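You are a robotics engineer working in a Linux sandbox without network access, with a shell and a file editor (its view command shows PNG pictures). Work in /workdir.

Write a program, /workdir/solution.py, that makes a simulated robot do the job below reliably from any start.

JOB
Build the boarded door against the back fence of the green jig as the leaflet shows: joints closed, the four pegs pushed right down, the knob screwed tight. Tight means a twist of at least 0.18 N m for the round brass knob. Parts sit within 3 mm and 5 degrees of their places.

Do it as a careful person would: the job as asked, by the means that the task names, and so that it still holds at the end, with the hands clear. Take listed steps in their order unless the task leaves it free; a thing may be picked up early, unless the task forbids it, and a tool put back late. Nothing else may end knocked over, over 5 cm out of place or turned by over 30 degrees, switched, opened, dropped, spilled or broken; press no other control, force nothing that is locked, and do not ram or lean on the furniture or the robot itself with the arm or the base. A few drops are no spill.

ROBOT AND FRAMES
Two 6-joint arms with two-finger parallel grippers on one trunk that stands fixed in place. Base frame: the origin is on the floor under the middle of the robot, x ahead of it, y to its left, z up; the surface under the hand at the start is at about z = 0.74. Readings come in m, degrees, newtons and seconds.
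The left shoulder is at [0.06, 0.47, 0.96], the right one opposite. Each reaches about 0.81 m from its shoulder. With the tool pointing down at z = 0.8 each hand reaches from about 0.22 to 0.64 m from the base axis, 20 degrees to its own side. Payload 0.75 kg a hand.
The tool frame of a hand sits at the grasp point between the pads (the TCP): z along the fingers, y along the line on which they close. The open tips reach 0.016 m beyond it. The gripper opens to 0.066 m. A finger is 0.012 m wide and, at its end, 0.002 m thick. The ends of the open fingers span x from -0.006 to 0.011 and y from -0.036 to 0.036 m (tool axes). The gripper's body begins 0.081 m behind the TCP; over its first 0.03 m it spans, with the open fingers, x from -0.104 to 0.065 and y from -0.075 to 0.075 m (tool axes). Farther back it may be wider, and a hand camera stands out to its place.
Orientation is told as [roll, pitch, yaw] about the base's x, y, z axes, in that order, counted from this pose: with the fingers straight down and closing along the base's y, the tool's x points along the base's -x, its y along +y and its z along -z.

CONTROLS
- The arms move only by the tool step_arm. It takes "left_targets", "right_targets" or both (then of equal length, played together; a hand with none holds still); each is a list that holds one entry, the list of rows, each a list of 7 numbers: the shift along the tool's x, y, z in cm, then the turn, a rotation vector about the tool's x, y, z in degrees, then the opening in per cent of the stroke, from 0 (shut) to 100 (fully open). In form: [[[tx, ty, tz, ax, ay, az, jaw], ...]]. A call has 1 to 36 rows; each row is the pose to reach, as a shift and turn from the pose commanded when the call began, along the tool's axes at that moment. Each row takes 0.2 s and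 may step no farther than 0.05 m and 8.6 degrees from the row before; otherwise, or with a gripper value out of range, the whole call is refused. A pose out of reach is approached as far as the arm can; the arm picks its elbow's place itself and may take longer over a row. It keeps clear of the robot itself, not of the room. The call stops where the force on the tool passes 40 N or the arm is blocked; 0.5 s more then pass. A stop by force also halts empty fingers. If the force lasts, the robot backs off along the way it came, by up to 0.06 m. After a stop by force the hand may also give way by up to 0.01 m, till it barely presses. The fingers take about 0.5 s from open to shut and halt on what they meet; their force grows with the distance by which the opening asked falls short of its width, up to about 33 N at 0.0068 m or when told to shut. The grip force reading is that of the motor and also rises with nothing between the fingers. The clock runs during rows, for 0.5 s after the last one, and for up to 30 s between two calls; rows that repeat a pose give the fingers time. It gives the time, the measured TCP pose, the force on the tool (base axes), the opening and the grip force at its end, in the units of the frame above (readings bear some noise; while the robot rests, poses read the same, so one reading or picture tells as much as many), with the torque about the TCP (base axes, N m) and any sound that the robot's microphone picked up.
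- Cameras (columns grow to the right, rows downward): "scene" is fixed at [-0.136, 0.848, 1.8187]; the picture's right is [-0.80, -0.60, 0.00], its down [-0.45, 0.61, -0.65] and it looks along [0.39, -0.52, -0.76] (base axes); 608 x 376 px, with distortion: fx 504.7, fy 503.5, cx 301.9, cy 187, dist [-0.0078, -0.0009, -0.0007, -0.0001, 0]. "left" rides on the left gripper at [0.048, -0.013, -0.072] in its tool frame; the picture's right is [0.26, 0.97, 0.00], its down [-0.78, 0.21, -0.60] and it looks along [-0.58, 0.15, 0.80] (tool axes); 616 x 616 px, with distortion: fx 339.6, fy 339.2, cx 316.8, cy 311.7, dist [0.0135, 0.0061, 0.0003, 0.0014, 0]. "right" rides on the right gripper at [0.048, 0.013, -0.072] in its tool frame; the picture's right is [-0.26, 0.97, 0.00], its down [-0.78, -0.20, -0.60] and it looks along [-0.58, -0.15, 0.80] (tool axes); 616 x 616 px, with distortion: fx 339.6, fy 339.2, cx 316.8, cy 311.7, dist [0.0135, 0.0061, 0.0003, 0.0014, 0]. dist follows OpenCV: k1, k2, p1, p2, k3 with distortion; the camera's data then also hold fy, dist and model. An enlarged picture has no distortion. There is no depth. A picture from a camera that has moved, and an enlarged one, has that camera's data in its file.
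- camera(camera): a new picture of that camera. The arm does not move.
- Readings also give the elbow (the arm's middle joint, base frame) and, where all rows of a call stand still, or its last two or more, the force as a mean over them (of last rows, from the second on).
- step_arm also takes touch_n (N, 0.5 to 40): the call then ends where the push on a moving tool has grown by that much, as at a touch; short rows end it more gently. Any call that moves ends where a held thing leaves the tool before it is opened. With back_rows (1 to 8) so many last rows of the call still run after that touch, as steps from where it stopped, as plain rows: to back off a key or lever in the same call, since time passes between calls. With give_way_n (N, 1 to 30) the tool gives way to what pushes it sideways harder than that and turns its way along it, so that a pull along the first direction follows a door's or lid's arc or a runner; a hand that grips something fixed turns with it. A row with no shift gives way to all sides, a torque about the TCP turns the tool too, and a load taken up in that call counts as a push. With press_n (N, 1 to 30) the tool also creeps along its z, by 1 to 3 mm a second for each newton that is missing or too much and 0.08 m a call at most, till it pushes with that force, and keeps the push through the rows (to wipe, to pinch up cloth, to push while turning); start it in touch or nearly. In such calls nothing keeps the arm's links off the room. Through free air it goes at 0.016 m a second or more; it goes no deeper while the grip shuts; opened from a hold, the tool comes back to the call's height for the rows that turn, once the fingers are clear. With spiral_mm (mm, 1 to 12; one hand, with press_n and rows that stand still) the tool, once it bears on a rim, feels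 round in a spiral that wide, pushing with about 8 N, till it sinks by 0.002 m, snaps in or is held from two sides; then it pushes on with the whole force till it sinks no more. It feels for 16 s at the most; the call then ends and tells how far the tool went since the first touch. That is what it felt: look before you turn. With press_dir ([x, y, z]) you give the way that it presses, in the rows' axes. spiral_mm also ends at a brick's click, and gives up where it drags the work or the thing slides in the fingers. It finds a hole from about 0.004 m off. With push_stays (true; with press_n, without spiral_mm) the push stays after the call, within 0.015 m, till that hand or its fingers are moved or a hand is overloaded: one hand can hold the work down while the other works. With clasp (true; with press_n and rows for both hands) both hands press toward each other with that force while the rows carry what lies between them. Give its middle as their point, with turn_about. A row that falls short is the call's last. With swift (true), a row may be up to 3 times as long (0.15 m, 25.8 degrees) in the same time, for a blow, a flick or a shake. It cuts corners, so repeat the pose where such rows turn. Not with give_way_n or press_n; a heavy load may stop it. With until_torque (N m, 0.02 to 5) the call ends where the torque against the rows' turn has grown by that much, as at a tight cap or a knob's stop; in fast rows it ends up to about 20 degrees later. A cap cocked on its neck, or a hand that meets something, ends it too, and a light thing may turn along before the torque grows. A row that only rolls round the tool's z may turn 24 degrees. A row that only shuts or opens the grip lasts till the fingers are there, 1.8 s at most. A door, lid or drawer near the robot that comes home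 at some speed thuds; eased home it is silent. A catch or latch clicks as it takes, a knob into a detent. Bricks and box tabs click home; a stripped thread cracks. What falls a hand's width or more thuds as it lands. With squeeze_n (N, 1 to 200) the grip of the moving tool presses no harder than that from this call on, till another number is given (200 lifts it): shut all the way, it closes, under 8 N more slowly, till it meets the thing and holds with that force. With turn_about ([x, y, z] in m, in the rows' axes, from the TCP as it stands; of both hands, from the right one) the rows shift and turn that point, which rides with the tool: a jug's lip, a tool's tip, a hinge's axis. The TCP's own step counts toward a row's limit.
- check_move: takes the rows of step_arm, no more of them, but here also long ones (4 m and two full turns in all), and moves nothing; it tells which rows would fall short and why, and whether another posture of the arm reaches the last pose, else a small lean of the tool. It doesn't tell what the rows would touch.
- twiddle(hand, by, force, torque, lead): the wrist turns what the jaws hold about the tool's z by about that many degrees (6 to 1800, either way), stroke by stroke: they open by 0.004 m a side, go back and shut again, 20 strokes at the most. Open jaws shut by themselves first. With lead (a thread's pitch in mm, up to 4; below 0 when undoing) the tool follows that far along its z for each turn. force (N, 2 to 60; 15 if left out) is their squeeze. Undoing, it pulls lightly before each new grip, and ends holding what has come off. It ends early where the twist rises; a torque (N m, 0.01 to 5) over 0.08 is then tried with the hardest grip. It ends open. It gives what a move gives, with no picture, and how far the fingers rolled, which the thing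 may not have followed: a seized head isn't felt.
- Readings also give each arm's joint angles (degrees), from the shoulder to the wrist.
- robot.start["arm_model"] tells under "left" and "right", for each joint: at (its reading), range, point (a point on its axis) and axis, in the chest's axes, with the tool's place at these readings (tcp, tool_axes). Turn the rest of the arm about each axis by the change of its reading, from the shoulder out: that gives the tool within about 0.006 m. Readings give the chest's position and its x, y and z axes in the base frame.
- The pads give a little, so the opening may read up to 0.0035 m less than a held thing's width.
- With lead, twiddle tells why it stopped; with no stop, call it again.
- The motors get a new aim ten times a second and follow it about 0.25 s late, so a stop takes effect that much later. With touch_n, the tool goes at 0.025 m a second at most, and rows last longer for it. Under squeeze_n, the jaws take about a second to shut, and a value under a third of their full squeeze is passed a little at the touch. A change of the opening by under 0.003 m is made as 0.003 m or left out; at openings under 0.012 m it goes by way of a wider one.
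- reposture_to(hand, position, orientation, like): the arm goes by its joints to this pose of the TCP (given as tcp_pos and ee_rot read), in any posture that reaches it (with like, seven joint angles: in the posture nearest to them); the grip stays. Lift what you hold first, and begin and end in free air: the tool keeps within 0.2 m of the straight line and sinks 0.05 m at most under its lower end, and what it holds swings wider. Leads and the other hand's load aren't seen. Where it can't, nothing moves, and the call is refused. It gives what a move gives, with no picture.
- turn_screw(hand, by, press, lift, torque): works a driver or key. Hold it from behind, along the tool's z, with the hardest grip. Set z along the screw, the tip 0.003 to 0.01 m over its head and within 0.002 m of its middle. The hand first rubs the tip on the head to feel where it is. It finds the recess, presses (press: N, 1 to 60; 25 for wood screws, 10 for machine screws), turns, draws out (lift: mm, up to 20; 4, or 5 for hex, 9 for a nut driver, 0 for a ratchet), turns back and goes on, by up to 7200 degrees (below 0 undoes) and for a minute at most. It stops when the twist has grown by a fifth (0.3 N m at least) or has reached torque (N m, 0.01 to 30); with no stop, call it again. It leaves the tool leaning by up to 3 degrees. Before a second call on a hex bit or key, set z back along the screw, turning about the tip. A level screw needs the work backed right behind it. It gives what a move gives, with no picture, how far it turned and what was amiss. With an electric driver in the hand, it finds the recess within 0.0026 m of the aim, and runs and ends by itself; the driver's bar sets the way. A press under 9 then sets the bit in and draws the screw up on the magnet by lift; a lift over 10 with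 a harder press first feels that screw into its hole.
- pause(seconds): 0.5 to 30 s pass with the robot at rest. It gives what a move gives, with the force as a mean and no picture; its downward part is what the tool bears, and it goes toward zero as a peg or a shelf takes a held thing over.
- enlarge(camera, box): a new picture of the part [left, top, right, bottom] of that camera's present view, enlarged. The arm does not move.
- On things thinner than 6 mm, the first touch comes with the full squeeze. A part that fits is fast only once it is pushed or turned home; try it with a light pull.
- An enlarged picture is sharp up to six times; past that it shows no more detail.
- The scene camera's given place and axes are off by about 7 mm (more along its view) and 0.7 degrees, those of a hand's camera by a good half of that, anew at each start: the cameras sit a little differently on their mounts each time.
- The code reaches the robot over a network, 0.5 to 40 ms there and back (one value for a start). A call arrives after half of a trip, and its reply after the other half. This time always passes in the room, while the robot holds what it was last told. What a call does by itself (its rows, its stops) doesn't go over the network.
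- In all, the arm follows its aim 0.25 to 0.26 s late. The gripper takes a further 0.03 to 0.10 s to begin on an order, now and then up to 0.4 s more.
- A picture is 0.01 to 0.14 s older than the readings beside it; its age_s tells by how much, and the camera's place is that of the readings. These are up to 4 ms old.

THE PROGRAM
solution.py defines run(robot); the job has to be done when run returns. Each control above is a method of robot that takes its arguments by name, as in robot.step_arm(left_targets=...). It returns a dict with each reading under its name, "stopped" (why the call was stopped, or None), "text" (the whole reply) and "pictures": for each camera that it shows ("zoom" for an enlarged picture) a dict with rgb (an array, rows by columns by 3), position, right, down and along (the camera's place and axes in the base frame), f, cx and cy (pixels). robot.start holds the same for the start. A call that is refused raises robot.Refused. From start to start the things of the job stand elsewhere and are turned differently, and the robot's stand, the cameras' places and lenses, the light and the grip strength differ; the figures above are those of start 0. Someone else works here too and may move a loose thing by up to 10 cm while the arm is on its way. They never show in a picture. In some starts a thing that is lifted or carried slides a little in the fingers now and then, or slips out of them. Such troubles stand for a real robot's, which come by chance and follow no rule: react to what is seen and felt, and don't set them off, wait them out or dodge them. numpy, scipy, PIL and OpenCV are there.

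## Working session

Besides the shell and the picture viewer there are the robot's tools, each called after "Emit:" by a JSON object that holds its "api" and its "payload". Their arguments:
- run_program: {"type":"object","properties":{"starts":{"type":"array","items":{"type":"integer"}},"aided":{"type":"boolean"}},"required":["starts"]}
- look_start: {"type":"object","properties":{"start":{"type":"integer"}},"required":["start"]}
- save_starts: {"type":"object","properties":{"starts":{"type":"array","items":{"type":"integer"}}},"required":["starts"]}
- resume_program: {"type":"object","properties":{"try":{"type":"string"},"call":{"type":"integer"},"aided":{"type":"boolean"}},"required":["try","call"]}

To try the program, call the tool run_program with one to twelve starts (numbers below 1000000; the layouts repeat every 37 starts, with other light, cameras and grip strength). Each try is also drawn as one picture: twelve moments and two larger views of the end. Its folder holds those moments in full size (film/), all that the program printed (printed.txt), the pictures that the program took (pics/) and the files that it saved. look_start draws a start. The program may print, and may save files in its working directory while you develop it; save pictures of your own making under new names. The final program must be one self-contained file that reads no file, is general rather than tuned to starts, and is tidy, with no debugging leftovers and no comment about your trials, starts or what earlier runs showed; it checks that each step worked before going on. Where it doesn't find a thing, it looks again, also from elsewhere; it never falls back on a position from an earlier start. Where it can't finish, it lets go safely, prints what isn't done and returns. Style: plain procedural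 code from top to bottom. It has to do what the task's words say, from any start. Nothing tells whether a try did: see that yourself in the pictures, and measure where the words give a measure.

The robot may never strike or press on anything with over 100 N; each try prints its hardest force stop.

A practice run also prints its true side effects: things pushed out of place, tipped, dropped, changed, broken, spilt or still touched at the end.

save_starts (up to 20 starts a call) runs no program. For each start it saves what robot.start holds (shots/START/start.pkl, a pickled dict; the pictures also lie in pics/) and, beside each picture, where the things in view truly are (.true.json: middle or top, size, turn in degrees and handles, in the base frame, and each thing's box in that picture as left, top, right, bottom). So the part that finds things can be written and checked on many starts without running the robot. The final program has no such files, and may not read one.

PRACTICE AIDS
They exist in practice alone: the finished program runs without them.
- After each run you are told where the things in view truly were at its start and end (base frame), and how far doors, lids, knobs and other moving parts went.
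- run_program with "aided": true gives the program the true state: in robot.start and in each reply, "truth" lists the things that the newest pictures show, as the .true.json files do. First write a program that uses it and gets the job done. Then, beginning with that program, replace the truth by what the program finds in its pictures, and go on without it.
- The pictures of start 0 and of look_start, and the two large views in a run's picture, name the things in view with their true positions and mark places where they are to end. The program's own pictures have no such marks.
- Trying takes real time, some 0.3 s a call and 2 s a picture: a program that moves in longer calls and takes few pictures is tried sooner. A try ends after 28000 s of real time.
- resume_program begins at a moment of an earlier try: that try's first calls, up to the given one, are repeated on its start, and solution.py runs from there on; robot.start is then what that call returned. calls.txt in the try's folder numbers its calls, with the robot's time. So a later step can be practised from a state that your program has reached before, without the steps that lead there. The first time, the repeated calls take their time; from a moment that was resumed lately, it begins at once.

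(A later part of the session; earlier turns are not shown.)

```bash
cd /workdir && cat src/70_bars.py src/80_round.py
```

```text
# ----------------------------------------------------------- picking things up

def plan_grip(name, grips, routes, hands=HANDS):
    """The hand, grip and opening that suit the thing's place and one of the routes."""
    world, pose, options = obstacles([name]), pose_of(name), []
    for hand in hands:
        for cost, grip, openings in grips:
            if strain(hand, pose @ grip) == np.inf:
                continue
            here, opening = min((trouble_at(hand, pose @ grip, opening, world) + extra, opening)
                                for extra, opening in openings)
            there, route = min((sum(trouble_at(hand, place @ grip, openings[-1][1], world)
                                    for place in route), i) for i, route in enumerate(routes))
            options.append((cost + here + there, hand, grip, opening, route))
    return cheapest(options, 'take the ' + name)


def bar_grips(name):
    """Grips across a bar: along it, leaning along it, and either way round."""
    best = 48 * SIDE[name.split()[0]] if 'rail' in name else 0
    openings = [(0, 58 * MM), (0.2, 53 * MM), (0.6, 49 * MM), (1.2, 46 * MM)]
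    return [(((along - best) / 35) ** 2 + (lean / 35) ** 2,
             tool_at(np.array([along, 0, 6.5 + abs(lean) / 20]) * MM, yaw, lean * DEG), openings)
            for along in ([best] if best else range(-45, 46, 15))
            for lean in range(-35, 36, 7) for yaw in (0, np.pi)]


def close_on(hand, name, width):
    """Shut the jaws on a thing; says whether they stopped at its width."""
    set_jaws(hand, 0)
    call('pause', seconds=0.5)
    if not -4.5 * MM < arms[hand]['opening'] - width < 2 * MM:
        return False
    pose = inverse(tool_pose(hand)) @ pose_of(name)
    pose[1, 3] -= apply(pose, SHAPES[name]['size'][2] * 0.7 * UP)[1]
    anchor(name, tool_pose(hand) @ pose, spread(1.2, 1.5), hand)
    return True


def let_go(hand, name, opening, doubt):
    pose = pose_of(name)
    set_jaws(hand, opening)
    anchor(name, pose, doubt)


def lay_flat(name, height, doubt):
    pose = pose_of(name)
    anchor(name, frame([*pose[:2, 3], height], rz(heading(pose))), doubt)


# ------------------------------------------------------------------- the bars
# For each: its place and yaws in the jig, the x from which it comes in, the x at
# which it is set down before its joint, and how far the hand can slide it.

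BARS = {
    'plain stile': dict(x=-20, y=0, yaws=[90], start=-172, down=-105, held=-37),
    'left rail': dict(x=-100, y=110, yaws=[180], start=-165, down=-135, held=-100),
    'right rail': dict(x=-100, y=-110, yaws=[0], start=-165, down=-135, held=-100),
    'first pale board': dict(x=-60, y=0, yaws=[90, -90], start=-216, down=-186, held=-77),
    'dark board': dict(x=-100, y=0, yaws=[90, -90], start=-216, down=-186, held=-117),
    'last pale board': dict(x=-140, y=0, yaws=[90, -90], start=-216, down=-186, held=-157),
    'studded stile': dict(x=-180, y=0, yaws=[-90], start=-226, down=-218, held=-196),
}
WIGGLES = [(0, 0), (0, 0), (1.5, 0), (-1.5, 0), (0, 1.2), (0, -1.2), (3, 0), (-3, 0)]
AHEAD = np.array([1.0, 0.0, 0.0])


def built_before(name):
    return list(BARS)[:list(BARS).index(name)]


def lane(name):
    """The y in the jig at which a bar meets those that are already there."""
    if name == 'plain stile':
        return 0.0
    if 'rail' in name:
        return BARS[name]['y'] + jig_place('plain stile')[1]
    return (jig_place('left rail', (60, 0, 0))[1] + jig_place('right rail', (-60, 0, 0))[1]) / 2


def take_bar(name):
    bar = BARS[name]
    routes = [[in_jig(x, lane(name), 0, yaw) for x in (bar['start'], bar['down'] + 17)]
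              for yaw in bar['yaws']]
    hand, grip, opening, route = plan_grip(name, bar_grips(name), routes)
    travel(hand, raised(pose_of(name) @ grip, 45 * MM))
    set_jaws(hand, opening)
    view = look(hand)
    loosen(name, lying(1.5, 1))
    track(view, [other for other in things if other != name])
    if not track(view, [name]):
        raise Trouble('the %s is not there' % name)
    go(hand, raised(pose_of(name) @ grip, 20 * MM), 1.2 * MM)
    go(hand, pose_of(name) @ grip, 2 * MM, 12 * MM)
    if not close_on(hand, name, 40 * MM):
        raise Trouble('missed the ' + name)
    return hand, bar['yaws'][route]


def holding_at(hand, name, place):
    """The tool's pose that brings a held thing to that place."""
    return place @ inverse(pose_of(name)) @ tool_pose(hand)


def slide_bar(hand, name, yaw):
    """Set a held bar down before its joint, take it again lying flat, and slide it in.

    An arm gives way easily only toward the other arm, so a bar that enters between
    the rails is kept a little to the arm's own side, where a chamfer can guide it.
    """
    bar, fixed = BARS[name], ['jig'] + built_before(name)
    bias = SIDE[hand] * (1.2 if len(fixed) > 3 else 0)

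    def at(x, aside=0.0, z=-1.0, skew=0.0):
        return holding_at(hand, name, in_jig(x, lane(name) + aside, z, yaw + skew))

    travel(hand, at(bar['start'], z=12), 2 * MM)
    view = look(hand)
    track(view, fixed)
    track(view, [name])
    go(hand, at(bar['start'], bias, z=4), 1.2 * MM)
    glide(hand, at(bar['down'], bias, z=3), 8 * MM)
    glide(hand, at(bar['down'], bias, z=0.5), 3 * MM)
    let_go(hand, name, 46 * MM, lying(1.5, 1))
    lay_flat(name, PLATE, lying(1.5, 1))
    track(look(hand), fixed + [name])
    if not close_on(hand, name, 40 * MM):
        raise Trouble('missed the ' + name)
    note('down', jig_place(name) - [0, lane(name), 0])
    deepest = max([x for x in np.arange(bar['held'], bar['down'], -5) if strain(hand, at(x)) < 1.2]
                  + [bar['down'] + 17])
    stalls = 0
    while (x := jig_place(name)[0]) < deepest - 2.5 and stalls < (len(WIGGLES) if 'rail' in name else 2):
        aside, skew = WIGGLES[stalls]
        entering = x < bar['down'] + 10
        aim = min(deepest, x + (8 if stalls else 14 if entering else 32))
        glide(hand, at(aim, aside + bias * entering, skew=skew), 5 * MM, AHEAD)
        note('stroke', aim, jig_place(name) - [0, lane(name), 0], arms[hand]['force'])
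        stalls = stalls + 1 if jig_place(name)[0] < x + 0.7 * (aim - x) else 0
    if 'rail' in name:
        glide(hand, at(jig_place(name)[0] + 2), 1 * MM, 10 * AHEAD)
        note('squeezed', jig_place(name) - [0, lane(name), 0], arms[hand]['force'])
    if 'rail' in name or stalls:
        glide(hand, at(jig_place(name)[0], np.sign(bar['y']) * 2), 1 * MM)
    let_go(hand, name, 47 * MM, lying(1.5, 1))
    lay_flat(name, PLATE, lying(2, 1 + stalls))
    go(hand, raised(tool_pose(hand), 35 * MM))
    return not stalls


def push(name, start, end, top, squeeze):
    """Push a bar with shut fingertips at a point of its near face, in jig millimetres."""
    world, options = obstacles([name]), []
    points = finger_points(0, np.linspace(0, 0.8, 17))
    for hand in HANDS:
        for _ in range(300):
            axes = random_axes(42 * DEG)
            tips = points @ axes.T
            lift = 6.5 * MM - tips[:, 2].min()
            low = tips[tips[:, 2] + lift < top * MM]
            nose = low[low[:, 0] > low[:, 0].max() - MM].mean(0) * [1, 1, 0]
            poses = [frame(in_jig(x, start[1])[:3, 3] + lift * UP - nose, axes)
                     for x in (start[0] - 8, end)]
            cost = trouble_at(hand, poses[0], 0, world) + strain(hand, poses[1])
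            cost += 2 * axes[0, 1] ** 2 + ((axes[0, 2] - 0.3) / 0.4) ** 2
            cost += 2 * axes[1, 2] ** 2 + 0.3 * distance_to(hand, poses[0])
            options.append((cost, hand, *poses))
    hand, behind, home = cheapest(options, 'push the ' + name)
    travel(hand, raised(behind, 25 * MM))
    set_jaws(hand, 0)
    go(hand, behind, 2 * MM, 12 * MM)
    glide(hand, shifted(home, 1.5 * MM * AHEAD), 6 * MM, AHEAD)
    short = home[0, 3] - tool_pose(hand)[0, 3]
    note('push', hand, (tool_pose(hand)[:3, 3] - home[:3, 3]) / MM, arms[hand]['force'])
    if squeeze and short < 6 * MM:
        glide(hand, shifted(home, (3 * MM - short) * AHEAD), MM, squeeze * AHEAD)
        note('squeeze', hand, (tool_pose(hand)[:3, 3] - home[:3, 3]) / MM, arms[hand]['force'])
        short = home[0, 3] - tool_pose(hand)[0, 3]
    go(hand, shifted(tool_pose(hand), -8 * MM * AHEAD))
    go(hand, raised(tool_pose(hand), 30 * MM))
    return short / MM


def inspect(name):
    """Measure a bar that is in the jig, together with those that are there before it."""
    for other in built_before(name):
        loosen(other, lying(1, 0.5))
    for _ in range(3):
        view = look_at(corners_of(name, *built_before(name)), 0.26)
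        if name in track(view, ['jig'] + built_before(name) + [name]):
            return
        loosen(name, lying(4, 3))
    raise Trouble('the %s is not where it was put' % name)


def shortfalls(name):
    """How far from home a cross bar is 70 mm to the left and to the right of its middle."""
    places = np.array([jig_place(name, (along, 0, 0)) for along in (-70, 70)])
    return BARS[name]['x'] - places[np.argsort(-places[:, 1]), 0]


def seat_bar(name):
    """Push a cross bar home: at its middle while it is square, else at the end that lags."""
    bar, top = BARS[name], SHAPES[name]['size'][2] / MM
    for _ in range(8):
        short = shortfalls(name)
        side = np.sign(short[0] - short[1]) * (np.ptp(short) > min(3, short.min() + 1))
        behind, goal = (short.max(), max(0, short.min() - 3)) if side else (short.mean(), 0)
        left = goal + max(0, push(name, (bar['x'] - 20 - behind, lane(name) + 70 * side),
                                  bar['x'] - 20 - goal, top, 0 if goal > 2 else 12))
        short = np.array([short[0] if side < 0 else left, short[1] if side > 0 else left])
        yaw = min(bar['yaws'], key=lambda yaw: abs(wrap(heading(pose_of(name)) - yaw * DEG)))
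        anchor(name, in_jig(bar['x'] - short.mean(), lane(name), 0,
                            yaw + (short[0] - short[1]) / 140 / DEG), lying(2, 1.5))
        inspect(name)
        note('seat', side, behind, goal, left, '->', shortfalls(name))
        if shortfalls(name).max() < 1.5:
            return
    raise Trouble('the %s does not go home' % name)
# ------------------------------------------------- the pegs, the rose, the knob
# For each kind: the height at which the pads take it, how far the tips may go
# past that point, and how wide the jaws open for it.

ROUND = {
    'peg': dict(height=28, overlaps=[4, 1], opening=26),
    'rose': dict(height=2.5, overlaps=[3], opening=50),
    'knob': dict(height=21, overlaps=[9], opening=46),
}
HOLES = [('plain stile', 110), ('plain stile', -110), ('studded stile', -110), ('studded stile', 110)]
SPINS = [frame(axes=rz(angle * DEG)) for angle in range(0, 360, 15)]


def kind_of(name):
    return ROUND[name.split()[0]]


def round_grips(name):
    """Grips on a round thing, with their costs and leans; the knob sits on the tool's axis."""
    kind, grips = kind_of(name), []
    for lean in (0, 4, *range(-50, 51, 10), -55, 55):
        for overlap in kind['overlaps']:
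            axes = ry(-lean * DEG) @ DOWN
            pad = TIP * [name != 'knob' or abs(lean) > 5, 0, 1] - overlap * MM * UP
            grips.append(((lean / 27) ** 2 + 0.5 * (kind['overlaps'][0] - overlap) + (-35 < lean < -5),
                          lean, frame(kind['height'] * MM * UP - axes @ pad, axes)))
    return grips


def best_spin(hand, name, place, grip, world):
    """The cost and the pose of the best way round to hold a round thing at a place."""
    opening = kind_of(name)['opening'] * MM
    poses = sorted((place @ spin @ grip for spin in SPINS), key=lambda pose: strain(hand, pose))
    return min(((trouble_at(hand, pose, opening, world), pose) for pose in poses[:12]),
               key=lambda option: option[0])


def plan_round(name, place, most_lean):
    """The hand and tool pose to take a thing with, and a stand if it must go by one."""
    world, pose = obstacles([name]), pose_of(name)
    choices = [(hand, *grip) for hand in HANDS for grip in round_grips(name)]
    extra = np.array([cost for _, cost, _, _ in choices])

    def costs_at(where):
        return np.array([best_spin(hand, name, where, grip, world)[0] for hand, _, _, grip in choices])

    take = costs_at(pose) + extra
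    put = costs_at(place) + [0 if abs(lean) <= most_lean else np.inf for _, _, lean, _ in choices]
    options = [((take + put).min(), (take + put).argmin(), None)]
    for stand in [in_jig(-234, y) for y in (-70, 0, 70)] if options[0][0] > 3 else []:
        there = costs_at(stand)
        options.append(((take + there).min() + (there + put + extra).min() + 1,
                        (take + there).argmin(), stand))
    note('plan', name, [(round(o[0], 1), *choices[o[1]][0:3:2]) for o in options])
    choice, stand = cheapest(options, 'move the ' + name)
    hand, _, _, grip = choices[choice]
    return hand, best_spin(hand, name, pose, grip, world)[1], stand


def take_round(hand, name, tool):
    grip = inverse(pose_of(name)) @ tool
    back = np.r_[0, 0, -1.0]

    def above(distance):
        pose = pose_of(name) @ grip
        return shifted(pose, distance * MM * unit(pose[:3, :3] @ back + UP))

    travel(hand, above(35))
    set_jaws(hand, (kind_of(name)['opening'] + 14) * MM)
    view = look(hand)
    loosen(name, lying(1.5, 0))
    track(view, [other for other in things if other != name])
    if not track(view, [name]):
        raise Trouble('the %s is not there' % name)
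    set_jaws(hand, kind_of(name)['opening'] * MM)
    go(hand, above(16), 1.8 * MM)
    go(hand, above(0), 1.3 * MM, 8 * MM)
    if not close_on(hand, name, SHAPES[name]['size'][1]):
        raise Trouble('missed the ' + name)
    glide(hand, raised(tool_pose(hand), 22 * MM), 6 * MM)


def carrying(hand, name, point):
    """The tool's pose that brings a held thing upright, with its foot at that point."""
    pose = pose_of(name)
    return holding_at(hand, name, frame(point, turn_between(pose[:3, 2], UP) @ pose[:3, :3]))


def see_in_hand(view, name):
    """Measure a held thing, allowing for its having slid in the fingers."""
    for doubt in (spread(0.2, 0.3), spread(2, 4), spread(4, 10)):
        loosen(name, doubt)
        if track(view, [name], 0.7):
            return
    raise Trouble('the %s is not seen in the hand' % name)


def bring_over(hand, name, target, below):
    """Hold a round thing just over the point that target() gives on the things below."""
    grip = inverse(pose_of(name)) @ tool_pose(hand)
    tool = best_spin(hand, name, frame(target()), grip, obstacles())[1]
    beyond = unit(-tool[:3, 0] * [1, 1, 0]) * (SHAPES[name]['size'][0] - 10 * MM)
    travel(hand, shifted(tool, beyond + 14 * MM * UP))
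    for other in below:
        loosen(other, lying(1.5, 0.4))
    for height in (7, 3):
        view = look(hand)
        track(view, ['jig', *below], 0.5)
        see_in_hand(view, name)
        note('over', name, (pose_of(name)[:3, 3] - target()) / MM, np.arccos(pose_of(name)[2, 2]) / DEG)
        go(hand, carrying(hand, name, target() + height * MM * UP), 1.5 * MM, 6 * MM)


def stand_up(hand, name, stand):
    """Stand a thing on the jig's plate, to take it afresh."""
    bring_over(hand, name, lambda: stand[:3, 3], [])
    glide(hand, carrying(hand, name, stand[:3, 3] - 0.7 * MM * UP), 1.5 * MM)
    let_go(hand, name, kind_of(name)['opening'] * MM, lying(1.5, 0))
    lay_flat(name, PLATE, lying(1.5, 0))
    go(hand, raised(tool_pose(hand), 25 * MM), pace=10 * MM)


def fetch(name, place, most_lean=60):
    """Get a round thing into a hand that can bring it to its place."""
    for _ in range(3):
        hand, tool, stand = plan_round(name, place, most_lean)
        take_round(hand, name, tool)
        if stand is None:
            return hand
        stand_up(hand, name, stand)
    raise Trouble('no good grip on the ' + name)


def lower_in(hand, name, mouth, below, enough):
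    """Dip a held thing at the mouth of its seat until it goes in that many millimetres."""
    for offsets in ([0, 0, 1.2, -1.2], [0, 1.2j, -1.2j, 0], [2, -2, 2j, -2j], [0, 0, 0, 0]):
        bring_over(hand, name, mouth, below)
        for offset in offsets:
            aside = offset * np.exp(1j * heading(tool_pose(hand)))
            point = mouth() + np.array([aside.real, aside.imag, 0]) * MM
            if offset or np.linalg.norm(pose_of(name)[:3, 3] - point - 3 * MM * UP) > MM:
                go(hand, carrying(hand, name, point + 3 * MM * UP), 0.9 * MM, 4 * MM)
            a = (pose_of(name)[:3, 3] - mouth()) / MM
            glide(hand, carrying(hand, name, point - (enough + 3) * MM * UP), 2 * MM)
            note('  dip', a, '->', (pose_of(name)[:3, 3] - mouth()) / MM, arms[hand]['force'])
            if pose_of(name)[2, 3] < mouth()[2] - enough * MM:
                return
            glide(hand, carrying(hand, name, point + 5 * MM * UP), 4 * MM)
    raise Trouble('the %s does not go in' % name)


def see_on_seat(view, name, seat, stile):
    """How many millimetres a thing that was let go stands over its seat on a stile."""
    things.pop(name)
    loosen(stile, lying(1, 0.3))
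    track(view, ['jig', stile], 0.5)
    for rise, doubt in ((0, 2), (11, 4), (5, 6)):
        anchor(name, frame(seat() + rise * MM * UP), spread(np.array([0.3, 0.3, doubt]), 0.2 + rise / 8))
        if track(view, [name], 0.75):
            note('rise', name, (pose_of(name)[:3, 3] - seat()) / MM)
            return (pose_of(name)[2, 3] - seat()[2]) / MM
    raise Trouble('the %s is not in its place' % name)


def close_joints(side):
    """Press the door toward the back fence, in line with the rail on that side."""
    push('studded stile', (min(-200, jig_place('studded stile')[0] - 20), 80 * side), -200, 20, 12)


def tap(name):
    """Push a peg down with shut fingertips; gives the hand that did it."""
    world, options = obstacles([name]), []
    for hand in HANDS:
        for lean in range(0, 51, 10):
            axes = ry(-lean * DEG) @ DOWN
            grip = frame(36 * MM * UP - axes @ (TIP + [3.5 * MM * (lean > 0), 0, 0]), axes)
            cost, pose = best_spin(hand, name, frame(pose_of(name)[:3, 3]), grip, world)
            options.append((cost + (lean / 27) ** 2, hand, pose))
    hand, pose = cheapest(options, 'push down ' + name)
    travel(hand, raised(pose, 12 * MM))
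    set_jaws(hand, 0)
    go(hand, raised(pose, 4 * MM), 1.2 * MM, 4 * MM)
    glide(hand, raised(pose, PLATE - pose_of(name)[2, 3]), 2 * MM, -15 * UP)
    note('tap', (tool_pose(hand)[:3, 3] - pose[:3, 3]) / MM, arms[hand]['force'])
    go(hand, raised(pose, 12 * MM), pace=6 * MM)
    set_jaws(hand, 30 * MM)
    return hand


def fit_peg(name):
    stile, along = HOLES[PEGS.index(name)]

    def seat():
        return apply(pose_of(stile), np.array([along, 5, 0]) * MM)

    hand = fetch(name, frame(seat()))
    lower_in(hand, name, lambda: seat() + 20 * MM * UP, [stile], 3.5)
    foot = np.r_[pose_of(name)[:2, 3], PLATE] + 0.7 * MM * AHEAD
    glide(hand, carrying(hand, name, foot), 3 * MM, 1.5 * AHEAD - UP)
    note('  down', (pose_of(name)[:3, 3] - seat()) / MM, arms[hand]['force'])
    let_go(hand, name, 30 * MM, lying(1, 0))
    go(hand, raised(tool_pose(hand), 22 * MM), pace=10 * MM)
    for attempt in range(4):
        rise = see_on_seat(look(hand), name, seat, stile)
        if rise < 0.8:
            return
        if rise > 5 or attempt:
            close_joints(np.sign(jig_place(name)[1]))
        hand = tap(name)
    raise Trouble('the %s does not go right down' % name)


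def on_stud(height):
    return apply(pose_of('studded stile'), (20 + height) * MM * UP)


def fit_rose(name):
    hand = fetch(name, frame(on_stud(5)))
    lower_in(hand, name, lambda: on_stud(15), ['studded stile'], 3)
    foot = np.r_[pose_of(name)[:2, 3], on_stud(4)[2]] + 0.5 * MM * AHEAD
    glide(hand, carrying(hand, name, foot), 2 * MM)
    note('  down', (pose_of(name)[:3, 3] - on_stud(0)) / MM, arms[hand]['force'])
    let_go(hand, name, 50 * MM, lying(1, 0))
    go(hand, raised(tool_pose(hand), 25 * MM), pace=10 * MM)
    if see_on_seat(look(hand), name, lambda: on_stud(0), 'studded stile') > 3:
        raise Trouble('the rose is not down on the stile')
```

```bash
cd /workdir && cat dev/wrap.py dev/x2.py dev/x3.py dev/x4.py dev/c1.py dev/c7.py dev/c8.py dev/c4.py dev/lib.py sh.py ed.py dev/pp.py; ls /tmp/sv*.pkl | head -30
```

```text
# ======================= development wrapper =======================
import pickle, time, os
np.set_printoptions(precision=1, suppress=True, linewidth=200)
DEV = dict(calls=0, pics=0, t=0, truth={})
def ab(n): return ''.join(w[0] for w in n.split())
def note(*a):
    print('  ', *[('%.1f' % x if isinstance(x, float) else x) for x in a])
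def trace(*a):
    with open('trace.txt', 'a') as f: print('c%d t%.0f' % (DEV['calls'], DEV['t']), *[('%.1f' % x if isinstance(x, float) else x) for x in a], file=f)
_call = call
def call(control, **k):
    r = _call(control, **k); DEV['calls'] += 1; DEV['t'] = r.get('t', DEV['t'])
    if control == 'camera':
        DEV['pic'] = r['pictures'][k['camera']]
        for t in r.get('truth') or []: DEV['truth'][len(DEV['truth'])] = t
        DEV['seen'] = r.get('truth')
    if r.get('stopped'): trace('STOP', r['stopped']); note('STOP', r['stopped'][:90])
    for l in r['text'].split('\n'):
        if 'sound' in l.lower() or 'heard' in l.lower(): trace(l)
    DEV['reply'] = r
    return r
def snapshot():
    return dict(state=state.copy(), covariance=covariance.copy(), arms=arms, things=things, slots=slots, rnd=RANDOM.bit_generator.state, calls=DEV['calls'], memory=globals().get('memory'))
def restore(d):
    state[:] = d['state']; covariance[:] = d['covariance']; RANDOM.bit_generator.state = d['rnd']
    for a, b in ((arms, 'arms'), (things, 'things'), (slots, 'slots')): a.clear(); a.update(d[b])
    if d.get('memory') is not None: memory.clear(); memory.update(d['memory'])
    DEV['calls'] = d['calls']
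def door_truth():
    T = {}
    for t in DEV.get('seen') or []:
        c = apply(inverse(pose_of('jig')), t['centre']) / MM
        if ('stile' in t['name'] or 'rail' in t['name']) and abs(c[1]) < 130: T[ab(t['name']) + '+-'[int(c[1] < -50)]] = round(c[0], 1)
    return ' '.join('%s%.0f' % i for i in T.items())
def checkpoint(tag):
    d = snapshot(); d['recent'] = [dict(camera=v['camera']) for v in glances[-3:]]
    pickle.dump(d, open('cp_%s.pkl' % tag.replace(' ', '_'), 'wb')); print('[%s c%d t%.0f] %s' % (tag, DEV['calls'], DEV['t'], door_truth()))
def overlay(view, scale=1.3):
    im = cv2.resize(view['rgb'].clip(0, 255).astype(np.uint8), None, fx=scale, fy=scale, interpolation=cv2.INTER_CUBIC)
    sc = scene_in(view, things)
    for s, C in sc:
        for u, v in (visible_edges(view, s, C, sc)[1] + .5) * scale - .5: cv2.circle(im, (int(u * 16), int(v * 16)), 10, (255, 0, 255), -1, cv2.LINE_AA, 4)
    return np.ascontiguousarray(im[::-1, ::-1, ::-1])
_look = look
def look(hand):
    v = _look(hand); DEV['pics'] += 1; v['n'] = DEV['calls']
    d = snapshot(); d['arms'] = {h: {k: x for k, x in a.items() if k != 'window'} for h, a in arms.items()}
    d['covariance'] = d['covariance'].astype(np.float64)
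    pickle.dump(dict(d, hand=hand, pic=DEV['pic'], seen=DEV['seen']), open('look%04d.pkl' % v['n'], 'wb'))
    return v
_measure = measure
def measure(view, names):
    f = _measure(view, names); trace('  v%d' % view.get('n', 0), ' '.join('%s:%.2f' % (ab(n), x) for n, x in zip(names, f['found'])), '/%.0f' % f['surprise']); return f
_track = track
def track(view, *a, **k):
    r = _track(view, *a, **k); cv2.imwrite('o%04d.jpg' % view.get('n', 0), overlay(view))
    if DEV.get('seen') and view.get('n') == DEV['calls']:
        out = []
        for n in r:
            if n == 'jig': continue
            c = apply(pose_of(n), SHAPES[n]['size'][2] / 2 * UP); t = min(DEV['seen'], key=lambda t: np.linalg.norm(c[:2] - t['centre'][:2]))
            if np.linalg.norm(c[:2] - t['centre'][:2]) < .015: out.append('%s(%.1f,%.1f)' % (ab(n), *((c - t['centre'])[:2] / MM)))
        if out: trace('    err', *out)
    return r
_glide = glide
def glide(h, T, *a, **k):
    _glide(h, T, *a, **k)
    trace('glide', h, T[:3, 3] / MM, 'miss', (tool_pose(h)[:3, 3] - T[:3, 3]) / MM, np.linalg.norm(untwist(inverse(T) @ tool_pose(h))[3:]) / DEG, 'F', arms[h]['force'], 'o', arms[h]['opening'] / MM)
def truth_poses(truth):
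    out={}; pegs=list(PEGS); jy = pose_of('jig')[1, 3]
    for t in truth:
        c=np.array(t['centre']); y=t['yaw']*DEG; n=t['name']; p=np.r_[c[:2],t['foot_top_z'][0]]
        if n=='plain stile': out[n]=frame(p,rz(y+np.pi))
        elif n=='studded stile': out[n]=frame(p,rz(y))
        elif n=='door rail': out['left rail' if c[1]>jy else 'right rail']=frame(p,rz(y-np.pi/2))
        elif n=='dark door board': out['dark board']=frame(p,rz(y))
        elif n=='pale door board': out['first pale board' if c[1]>jy else 'last pale board']=frame(p,rz(y))
        elif n in('peg block','knob block'): out[n]=frame(p,rz(y))
        elif n=='walnut peg' and t['tilt']==0: out[pegs.pop(0)]=frame(p)
        elif n=='brass knob rose' and 'rose' in SHAPES: out['rose']=frame(p)
        elif n=='round brass knob' and 'knob' in SHAPES: out['knob']=frame(p)
    return out
def seen_truth(): return list({(t['name'], tuple(t['centre'])): t for t in DEV['truth'].values()}.values())
def report(names):
    note(' '.join('%s(%.1f,%.1f,%.1f)' % (ab(n), *jig_place(n)[:2], wrap(heading(pose_of(n)) - heading(pose_of('jig'))) / DEG) for n in names))
def resume(robot, path):
    link['robot'] = robot; d = pickle.load(open('/workdir/runs/' + path, 'rb')); restore(d); glances[:] = d['recent']
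_send = send
def send(h, aims):
    try: _send(h, aims)
    finally:
        with open('sends.pkl', 'ab') as f:
            a = arms[h]; pickle.dump(dict(n=DEV['calls'], hand=h, aim=aims[-1], q=a['q'], F=a['force'], M=a['moment'], ways=a.get('ways'), learnt=a['learnt'].copy()), f)
def run(robot):
    link['robot'] = robot
    for h in HANDS: start_arm(h, robot.start)
    for h in HANDS: wake(h)
    survey()
    for n, T in truth_poses(seen_truth()).items(): anchor(n, T, lying(1.5, 1))
    for v in recent: track(v, [n for n in things if n not in PEGS and n != 'jig'])
    checkpoint('survey')
    for name in BARS:
        hand, yaw = take_bar(name)
        if not slide_bar(hand, name, yaw) or 'rail' in name: inspect(name)
        if 'rail' not in name: seat_bar(name)
        checkpoint(name)
    report(BARS)
def knob_truth():
    return [(t['centre'], t['yaw'], t['tilt']) for t in DEV['seen'] if t['name'] == 'round brass knob']
def stroke_log(hand, first, last, parts, pace=22 * DEG):
    for a in np.linspace(first, last, parts + 1)[1:]:
        roll_to(hand, a * DEG, pace); arm = arms[hand]
        print('     q5 %.0f lag %.2f M %s F %s o %.1f grip %.1f' % (a, (arm['aim'][5] - arm['q'][5]) / DEG, np.array2string(arm['moment'], precision=2), arm['force'], arm['opening'] / MM, DEV['reply'][hand + '_grasp_force']))
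def regrip(hand, squeeze, q5):
    name = 'knob'
    if things[name]['held_by']:
        z = pose_of(name)[2, 3]; things.pop(name); set_jaws(hand, 44 * MM)
        anchor(name, frame(np.r_[on_stud(0)[:2], z]), spread(np.array([1, 1, 1]), 0.2))
    roll_to(hand, q5 * DEG)
    view = look(hand)
    for n in BARS: loosen(n, lying(1.5, 0.3))
    loosen('rose', lying(1.5, 0)); loosen(name, lying(1.5, 0))
    seen = track(view, ['jig', 'studded stile', 'knob'], 0.5)
    print('  seen', seen, 'knob', (pose_of(name)[:3, 3] - on_stud(5)) / MM, 'stile', jig_place('studded stile'), knob_truth())
    goal = frame(pose_of(name)[:3, 3] + 28 * MM * UP, turn_between(tool_pose(hand)[:3, 2], -UP) @ tool_pose(hand)[:3, :3])
    a = (tool_pose(hand)[:3, 3] - goal[:3, 3]) / MM
    if off_by(hand, goal) > 1 * MM: go(hand, goal, 1 * MM, 4 * MM)
    print('  tool', a, '->', (tool_pose(hand)[:3, 3] - goal[:3, 3]) / MM)
    arms[hand]['squeeze'] = squeeze
    print('  closed', close_on(hand, name, 28 * MM), 'squeeze', squeeze)
def run(robot):
    resume(robot, '019_start0/cp_last_pale_board.pkl')
    for h in HANDS: arms[h]['squeeze'] = 200
    name = 'studded stile'
    anchor(name, frame([.412, -.11, TABLE], rz(-9 * DEG)), lying(1.5, 1))
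    anchor('knob', frame([.665, -.183, .766]), lying(1.5, 0)); anchor('rose', frame([.677, -.125, .766]), lying(1.5, 0))
    hand, yaw = take_bar(name)
    if not slide_bar(hand, name, yaw): inspect(name)
    seat_bar(name); checkpoint(name)
    for name in PEGS[2:]:
        fit_peg(name); checkpoint(name)
    fit_rose('rose'); checkpoint('rose')
    name = 'knob'
    hand = fetch(name, frame(on_stud(12)), 5); checkpoint('knob held')
    lower_in(hand, name, lambda: on_stud(15), ['studded stile', 'rose'], 2.5); checkpoint('knob dipped')
    stroke_log(hand, arms[hand]['aim'][5] / DEG, 160, 2)
    for i in range(9):
        regrip(hand, 8, -160); stroke_log(hand, -160, 160, 3)
    for s in (8, 12, 16, 22, 200):
        regrip(hand, s, -160); stroke_log(hand, -160, -100, 4, 6 * DEG)
    regrip(hand, 8, -160); set_jaws(hand, 50 * MM); go(hand, raised(tool_pose(hand), .05))
def run(robot):
    link['robot'] = robot
    for h in HANDS: start_arm(h, robot.start)
    for h in HANDS: wake(h)
    survey(); checkpoint('survey')
    TR = seen_truth()
    for n, T in truth_poses(TR).items(): anchor(n, T, lying(1.5, 1))
    tags = []
    pegs = [t for t in TR if t['name'] == 'walnut peg']
    def side_looks(n):
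        for s in (1, -1):
            T = pose_of(n)
            v = look_at(apply(T, MM * np.array([(x, 20 * s, 10) for x in (-60, 0, 60)])), 0.16, 35 * DEG, heading(T) + s * np.pi / 2); tags.append((v['n'], n, s))
    side_looks('left rail')
    for t in pegs:
        v = look_at(np.array(t['centre']) + MM * np.array([(x, y, 0) for x in (-25, 25) for y in (-25, 25)]), 0.15, 55 * DEG); tags.append((v['n'], 'peg', t['centre']))
    side_looks('right rail')
    v = look_at(corners_of('knob block'), 0.16, 50 * DEG); tags.append((v['n'], 'knob', 0))
    pickle.dump(dict(tags=tags, truth=seen_truth()), open('tags.pkl', 'wb'))
exec(open('/workdir/dev/pp.py').read())
for k in map(int,sys.argv[1:]):
    d=glob.glob(f'runs/02[45]_start{k}')[0]; V=[]; TR={}
    fs=sorted(glob.glob(d+'/look*.pkl'))
    for f in fs:
        try: s=pickle.load(open(f,'rb'))
        except Exception: continue
        for t in s['seen'] or []: TR[(t['name'],tuple(t['centre']))]=t
    for f in fs[:12]:
        v=load(f)
        if 'jig' not in things: spot_jig(v)
        else: track(v,['jig'])
        V.append(dict({a:v[a] for a in ('hand','camera','focal','centre')},rgb=v['rgb'].clip(0,255).round().astype(np.uint8),clear=v['clear'].astype(np.uint8)))
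    pickle.dump(dict(views=V,truth=list(TR.values()),jig=pose_of('jig')),open(f'/tmp/sv{k}.pkl','wb'))
    print(k,len(fs),pose_of('jig')[:2,3]*1e3,len(TR),' '.join(m[2:6] for m in MEAS)); MEAS.clear()
exec(open('/workdir/dev/lib.py').read())
def cached(k):
    global D
    reset(); d=pickle.load(open(f'/tmp/sv{k}.pkl','rb')); anchor('jig',d['jig'],lying(1,1))
    for h in HANDS: arms[h]=dict(table=np.zeros(3))
    for v in d['views']:
        v['rgb']=v['rgb'].astype(np.float32); sort_colours(v)
    glances[:]=d['views']; D=d; return d['views']
def scene_in(view,names):
    C=inverse(view['camera']); return [(SHAPES[n],C@pose_of(n)) for n in names]
if __name__=='__main__' and sys.argv[0].endswith('c7.py'):
  ims=[]
  for k in map(int,sys.argv[1:]):
    V=cached(k); cells=np.dstack([CELLS,np.full(CELLS.shape[:2],TABLE+.018)])
    c={n:(colour_at(V,n,cells)+1)/2 for n in ('wood','pale','dark','green')}
    im=sum(c[n][...,None]*np.array(x) for n,x in dict(wood=(255,150,0),pale=(120,120,255),dark=(255,0,60),green=(0,200,0)).items())
    im=np.ascontiguousarray(im.clip(0,255).astype(np.uint8)[::-1,::-1]); cv2.putText(im,str(k),(5,25),0,.8,(255,255,0),2); ims.append(im)
  sheet(ims,3,'/tmp/s.png',600)
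exec(open('/workdir/dev/c7.py').read())
_bp=best_places
def best_places(*a):
    r=_bp(*a); BP[:]=[x[0] for x in r]; return r
BP=[]
for k in map(int,sys.argv[1:]):
    cached(k); TR=D['truth']; TP=truth_poses(TR); t=time.time(); out=[]
    def LL():
     find_leaflet(); L=[x for x in TR if x['name']=='leaflet'][0]; T=frame(L['centre'],rz((L['yaw']+90)*DEG))@frame([-.0965,0,0]); P=pose_of('leaflet')
     out.append('L(%.0f,%.0f,%.0f)'%(*(P-T)[:2,3]/MM,(heading(P)-heading(T))/DEG))
    for n in list(SHAPES)[1:11]:
        if n=='leaflet': LL(); continue
        G=flat_guesses(n)
        if not G: out.append(f'{ab(n)} MISSING'); continue
        T=G[0]; m=min((m for m in TP if SHAPES[m]['size'][0]==SHAPES[n]['size'][0]),key=lambda m:np.linalg.norm(TP[m][:2,3]-T[:2,3])); anchor(n,T,lying(1,1))
        out.append('%s %.1f(%.0f,%.0f)'%(ab(n),BP[0],np.linalg.norm(TP[m][:3,3]-T[:3,3])/MM,wrap(2*(heading(T)-heading(TP[m])))/2/DEG))
    print(k,' '.join(out),'%.0fs'%(time.time()-t)); out=[]
    for n in PEGS:
        G=small_guesses(n)
        if not G: out.append('MISSING'); continue
        T=G[0]; anchor(n,T,lying(1,1)); c=apply(T,[0,0,.018]); m=min((x for x in TR if x['name']=='walnut peg'),key=lambda x:np.linalg.norm(c-x['centre']))
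        out.append('(%.0f,%.0f) e%.0f tilt %.0f/%d'%(*c[:2]*1e3,np.linalg.norm(c-m['centre'])/MM,np.arccos(min(1,T[2,2]))/DEG,m['tilt']))
    print('    ',' '.join(out),'%.0fs'%(time.time()-t),flush=True)
exec(open('/workdir/dev/pp.py').read())
ims=[]
for k in map(int,sys.argv[1:]):
    d=glob.glob(f'runs/02[45]_start{k}')[0]; tg=pickle.load(open(d+'/tags.pkl','rb'))
    for n,name,s in tg['tags']:
        if 'rail' not in name: continue
        v=load(f'{d}/look{n:04d}.pkl'); track(v,['jig']); ok=track(v,[name]); C=inverse(v['camera'])@pose_of(name)
        X,Z=np.meshgrid(np.arange(-70,70,.35),np.arange(26,-6,-.25)); P=np.dstack([X,np.full(X.shape,20*s),Z])*MM
        im=np.ascontiguousarray(lookup(v['rgb'],project(v,apply(C,P))).clip(0,255).astype(np.uint8)); e=inverse(C)[:3,3]
        cv2.putText(im,'%d %s %d %s el%.0f d%.0f'%(k,name[0],s,MEAS[-1][3:7],np.degrees(np.arctan2(e[2]-.01,abs(e[1])-.02)),np.linalg.norm(e)*1e3),(3,14),0,.45,(0,0,255),1); ims.append(im)
sheet(ims,4,'/tmp/s.png')
import glob,pickle,sys,time,os
for _f in sorted(glob.glob('/workdir/src/*.py')): exec(compile(open(_f).read(),_f,'exec'))
np.set_printoptions(precision=2,suppress=True,linewidth=170)
def overlay(view,names=None,scale=1.5,mask=True):
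    im=cv2.resize(view['rgb'].clip(0,255).astype(np.uint8),None,fx=scale,fy=scale,interpolation=cv2.INTER_CUBIC)
    for n in names or things:
        C=inverse(camera_pose(view['hand'],view['q']))@pose_of(n)
        _,px,_,_=visible_edges(view,SHAPES[n],C,scene_in(view,things))
        for u,v in (px+.5)*scale-.5: cv2.circle(im,(int(u*16),int(v*16)),10,(255,0,255),-1,cv2.LINE_AA,4)
    if mask:
        cs,_=cv2.findContours(cv2.resize(view['clear'],None,fx=scale,fy=scale).astype(np.uint8),cv2.RETR_LIST,cv2.CHAIN_APPROX_NONE); cv2.drawContours(im,cs,-1,(0,255,255),1)
    return im[::-1,::-1]
def sheet(ims,cols,out,size=None):
    ims=[cv2.resize(np.ascontiguousarray(i),(size,size*i.shape[0]//i.shape[1]),interpolation=cv2.INTER_AREA) if size else i for i in ims]
    ims+= [np.zeros_like(ims[0])]*(-len(ims)%cols)
    cv2.imwrite(out,np.vstack([np.hstack(ims[i:i+cols]) for i in range(0,len(ims),cols)])[...,::-1])
def reset():
    state[:]=0; covariance[:]=0; arms.clear(); things.clear(); slots.clear()
def truth_poses(truth):
    out={}; pegs=list(PEGS)
    for t in truth:
        c=np.array(t['centre']); y=t['yaw']*DEG; n=t['name']; p=np.r_[c[:2],t['foot_top_z'][0]]
        if n=='plain stile': out[n]=frame(p,rz(y+np.pi))
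        elif n=='studded stile': out[n]=frame(p,rz(y))
        elif n=='door rail': out['left rail' if 'left rail' not in out and (c[1]>0.05) else 'right rail']=frame(p,rz(y-np.pi/2))
        elif n=='dark door board': out['dark board']=frame(p,rz(y))
        elif n=='pale door board': out['first pale board' if c[1]>0.05 else 'last pale board']=frame(p,rz(y))
        elif n in('peg block','knob block'): out[n]=frame(p,rz(y))
        elif n=='walnut peg' and t['tilt']==0: out[pegs.pop(0)]=frame(p)
        elif n=='brass knob rose' and 'rose' in SHAPES: out['rose']=frame(p)
        elif n=='round brass knob' and 'knob' in SHAPES: out['knob']=frame(p)
    return out
def all_truth(d):
    T={}
    for e in d['log']:
        for t in e['r'].get('truth',[]): T[(t['name'],tuple(t['centre']))]=t
    return list(T.values())
def load_view(e):
    h=e['h']; arms[h]['q']=joints(h,read_pose(e['r'],h)); arms[h]['opening']=e['r'][h+'_opening']; let_flex(h)
    return make_view(h,e['pic'])
class Plot:
    def __init__(s,x0,x1,y0,y1,dx,dy,W=800,H=600):
        s.r=(x0,x1,y0,y1); s.W,s.H=W,H; s.im=np.full((H,W,3),255,np.uint8)
        for x in np.arange(np.ceil(x0/dx)*dx,x1,dx): u,_=s.p(x,y0); cv2.line(s.im,(u,0),(u,H),(220,220,220)); cv2.putText(s.im,'%g'%round(x,3),(u,H-4),0,.4,(0,0,0))
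        for y in np.arange(np.ceil(y0/dy)*dy,y1,dy): _,v=s.p(x0,y); cv2.line(s.im,(0,v),(W,v),(220,220,220)); cv2.putText(s.im,'%g'%round(y,3),(2,v),0,.4,(0,0,0))
    def p(s,x,y): x0,x1,y0,y1=s.r; return int((x-x0)/(x1-x0)*s.W),int((y1-y)/(y1-y0)*s.H)
    def dot(s,x,y,c=(0,0,0),r=2): cv2.circle(s.im,s.p(x,y),r,c,-1)

def ab(n): return ''.join(w[0] for w in n.split())
_measure=measure
def measure(view,names):
    f=_measure(view,names); MEAS.append(' '.join(f"{ab(n)}:{x:.2f}" for n,x in zip(names,f['found']))+f" /{f['surprise']:.0f}"); return f
MEAS=[]
import sys,cv2,numpy as np,glob
d=glob.glob('/workdir/runs/%s_*'%sys.argv[1])[0] if '_' not in sys.argv[1] else '/workdir/runs/'+sys.argv[1]
ims=[]
for a in sys.argv[2:]:
    if a[0]=='r':
        import pickle; im=pickle.load(open('%s/look%04d.pkl'%(d,int(a[1:])),'rb'))['pic']['rgb'][::-1,::-1,::-1]; im=cv2.resize(im,(801,801),interpolation=cv2.INTER_CUBIC)
    else: im=cv2.imread('%s/o%04d.jpg'%(d,int(a)))
    cv2.putText(im,a,(5,25),0,.8,(0,255,255),2); ims.append(im)
n=len(ims); cols=n if n<=3 else (2 if n==4 else 3 if n<=6 else 4); s=min(801,1600//cols)
ims=[cv2.resize(i,(s,s),interpolation=cv2.INTER_AREA) for i in ims]; ims+=[np.zeros_like(ims[0])]*(-n%cols)
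cv2.imwrite('/tmp/s.png',np.vstack([np.hstack(ims[i:i+cols]) for i in range(0,len(ims),cols)]))
def sub(p,a,b):
    p='/workdir/'+p; s=open(p).read(); assert s.count(a)>=1,(p,a); open(p,'w').write(s.replace(a,b))
def between(p,a,b,new):
    p='/workdir/'+p; s=open(p).read(); i=s.index(a); j=s.index(b,i) if b else len(s); open(p,'w').write(s[:i]+new+s[j:])
exec(open('/workdir/dev/lib.py').read())
def load(path):
    global D
    D=d=pickle.load(open(path,'rb')); n=len(state); state[:]=d['state'][:n]; covariance[:]=d['covariance'][:n,:n]
    for a,b in ((arms,'arms'),(things,'things'),(slots,'slots')): a.clear(); a.update(d[b])
    for h in HANDS: arms[h].setdefault('table',np.zeros(3))
    if 'pic' in d: return make_view(d['hand'],d['pic'])
/tmp/sv0.pkl
/tmp/sv1.pkl
/tmp/sv10.pkl
/tmp/sv11.pkl
/tmp/sv12.pkl
/tmp/sv13.pkl
/tmp/sv14.pkl
/tmp/sv15.pkl
/tmp/sv16.pkl
/tmp/sv17.pkl
/tmp/sv18.pkl
/tmp/sv19.pkl
/tmp/sv2.pkl
/tmp/sv3.pkl
/tmp/sv4.pkl
/tmp/sv5.pkl
/tmp/sv6.pkl
/tmp/sv7.pkl
/tmp/sv8.pkl
/tmp/sv9.pkl
```

View /workdir/start0/pics/000_scene.png

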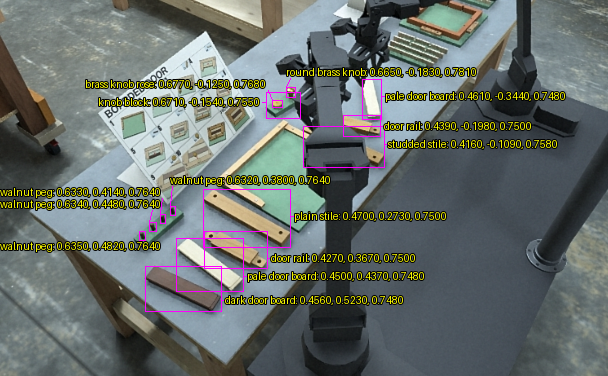

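```bash
cd /workdir && export OMP_NUM_THREADS=1 && python3 dev/c7.py 7 14 16 17 13 18
```

```text
(no output)
```

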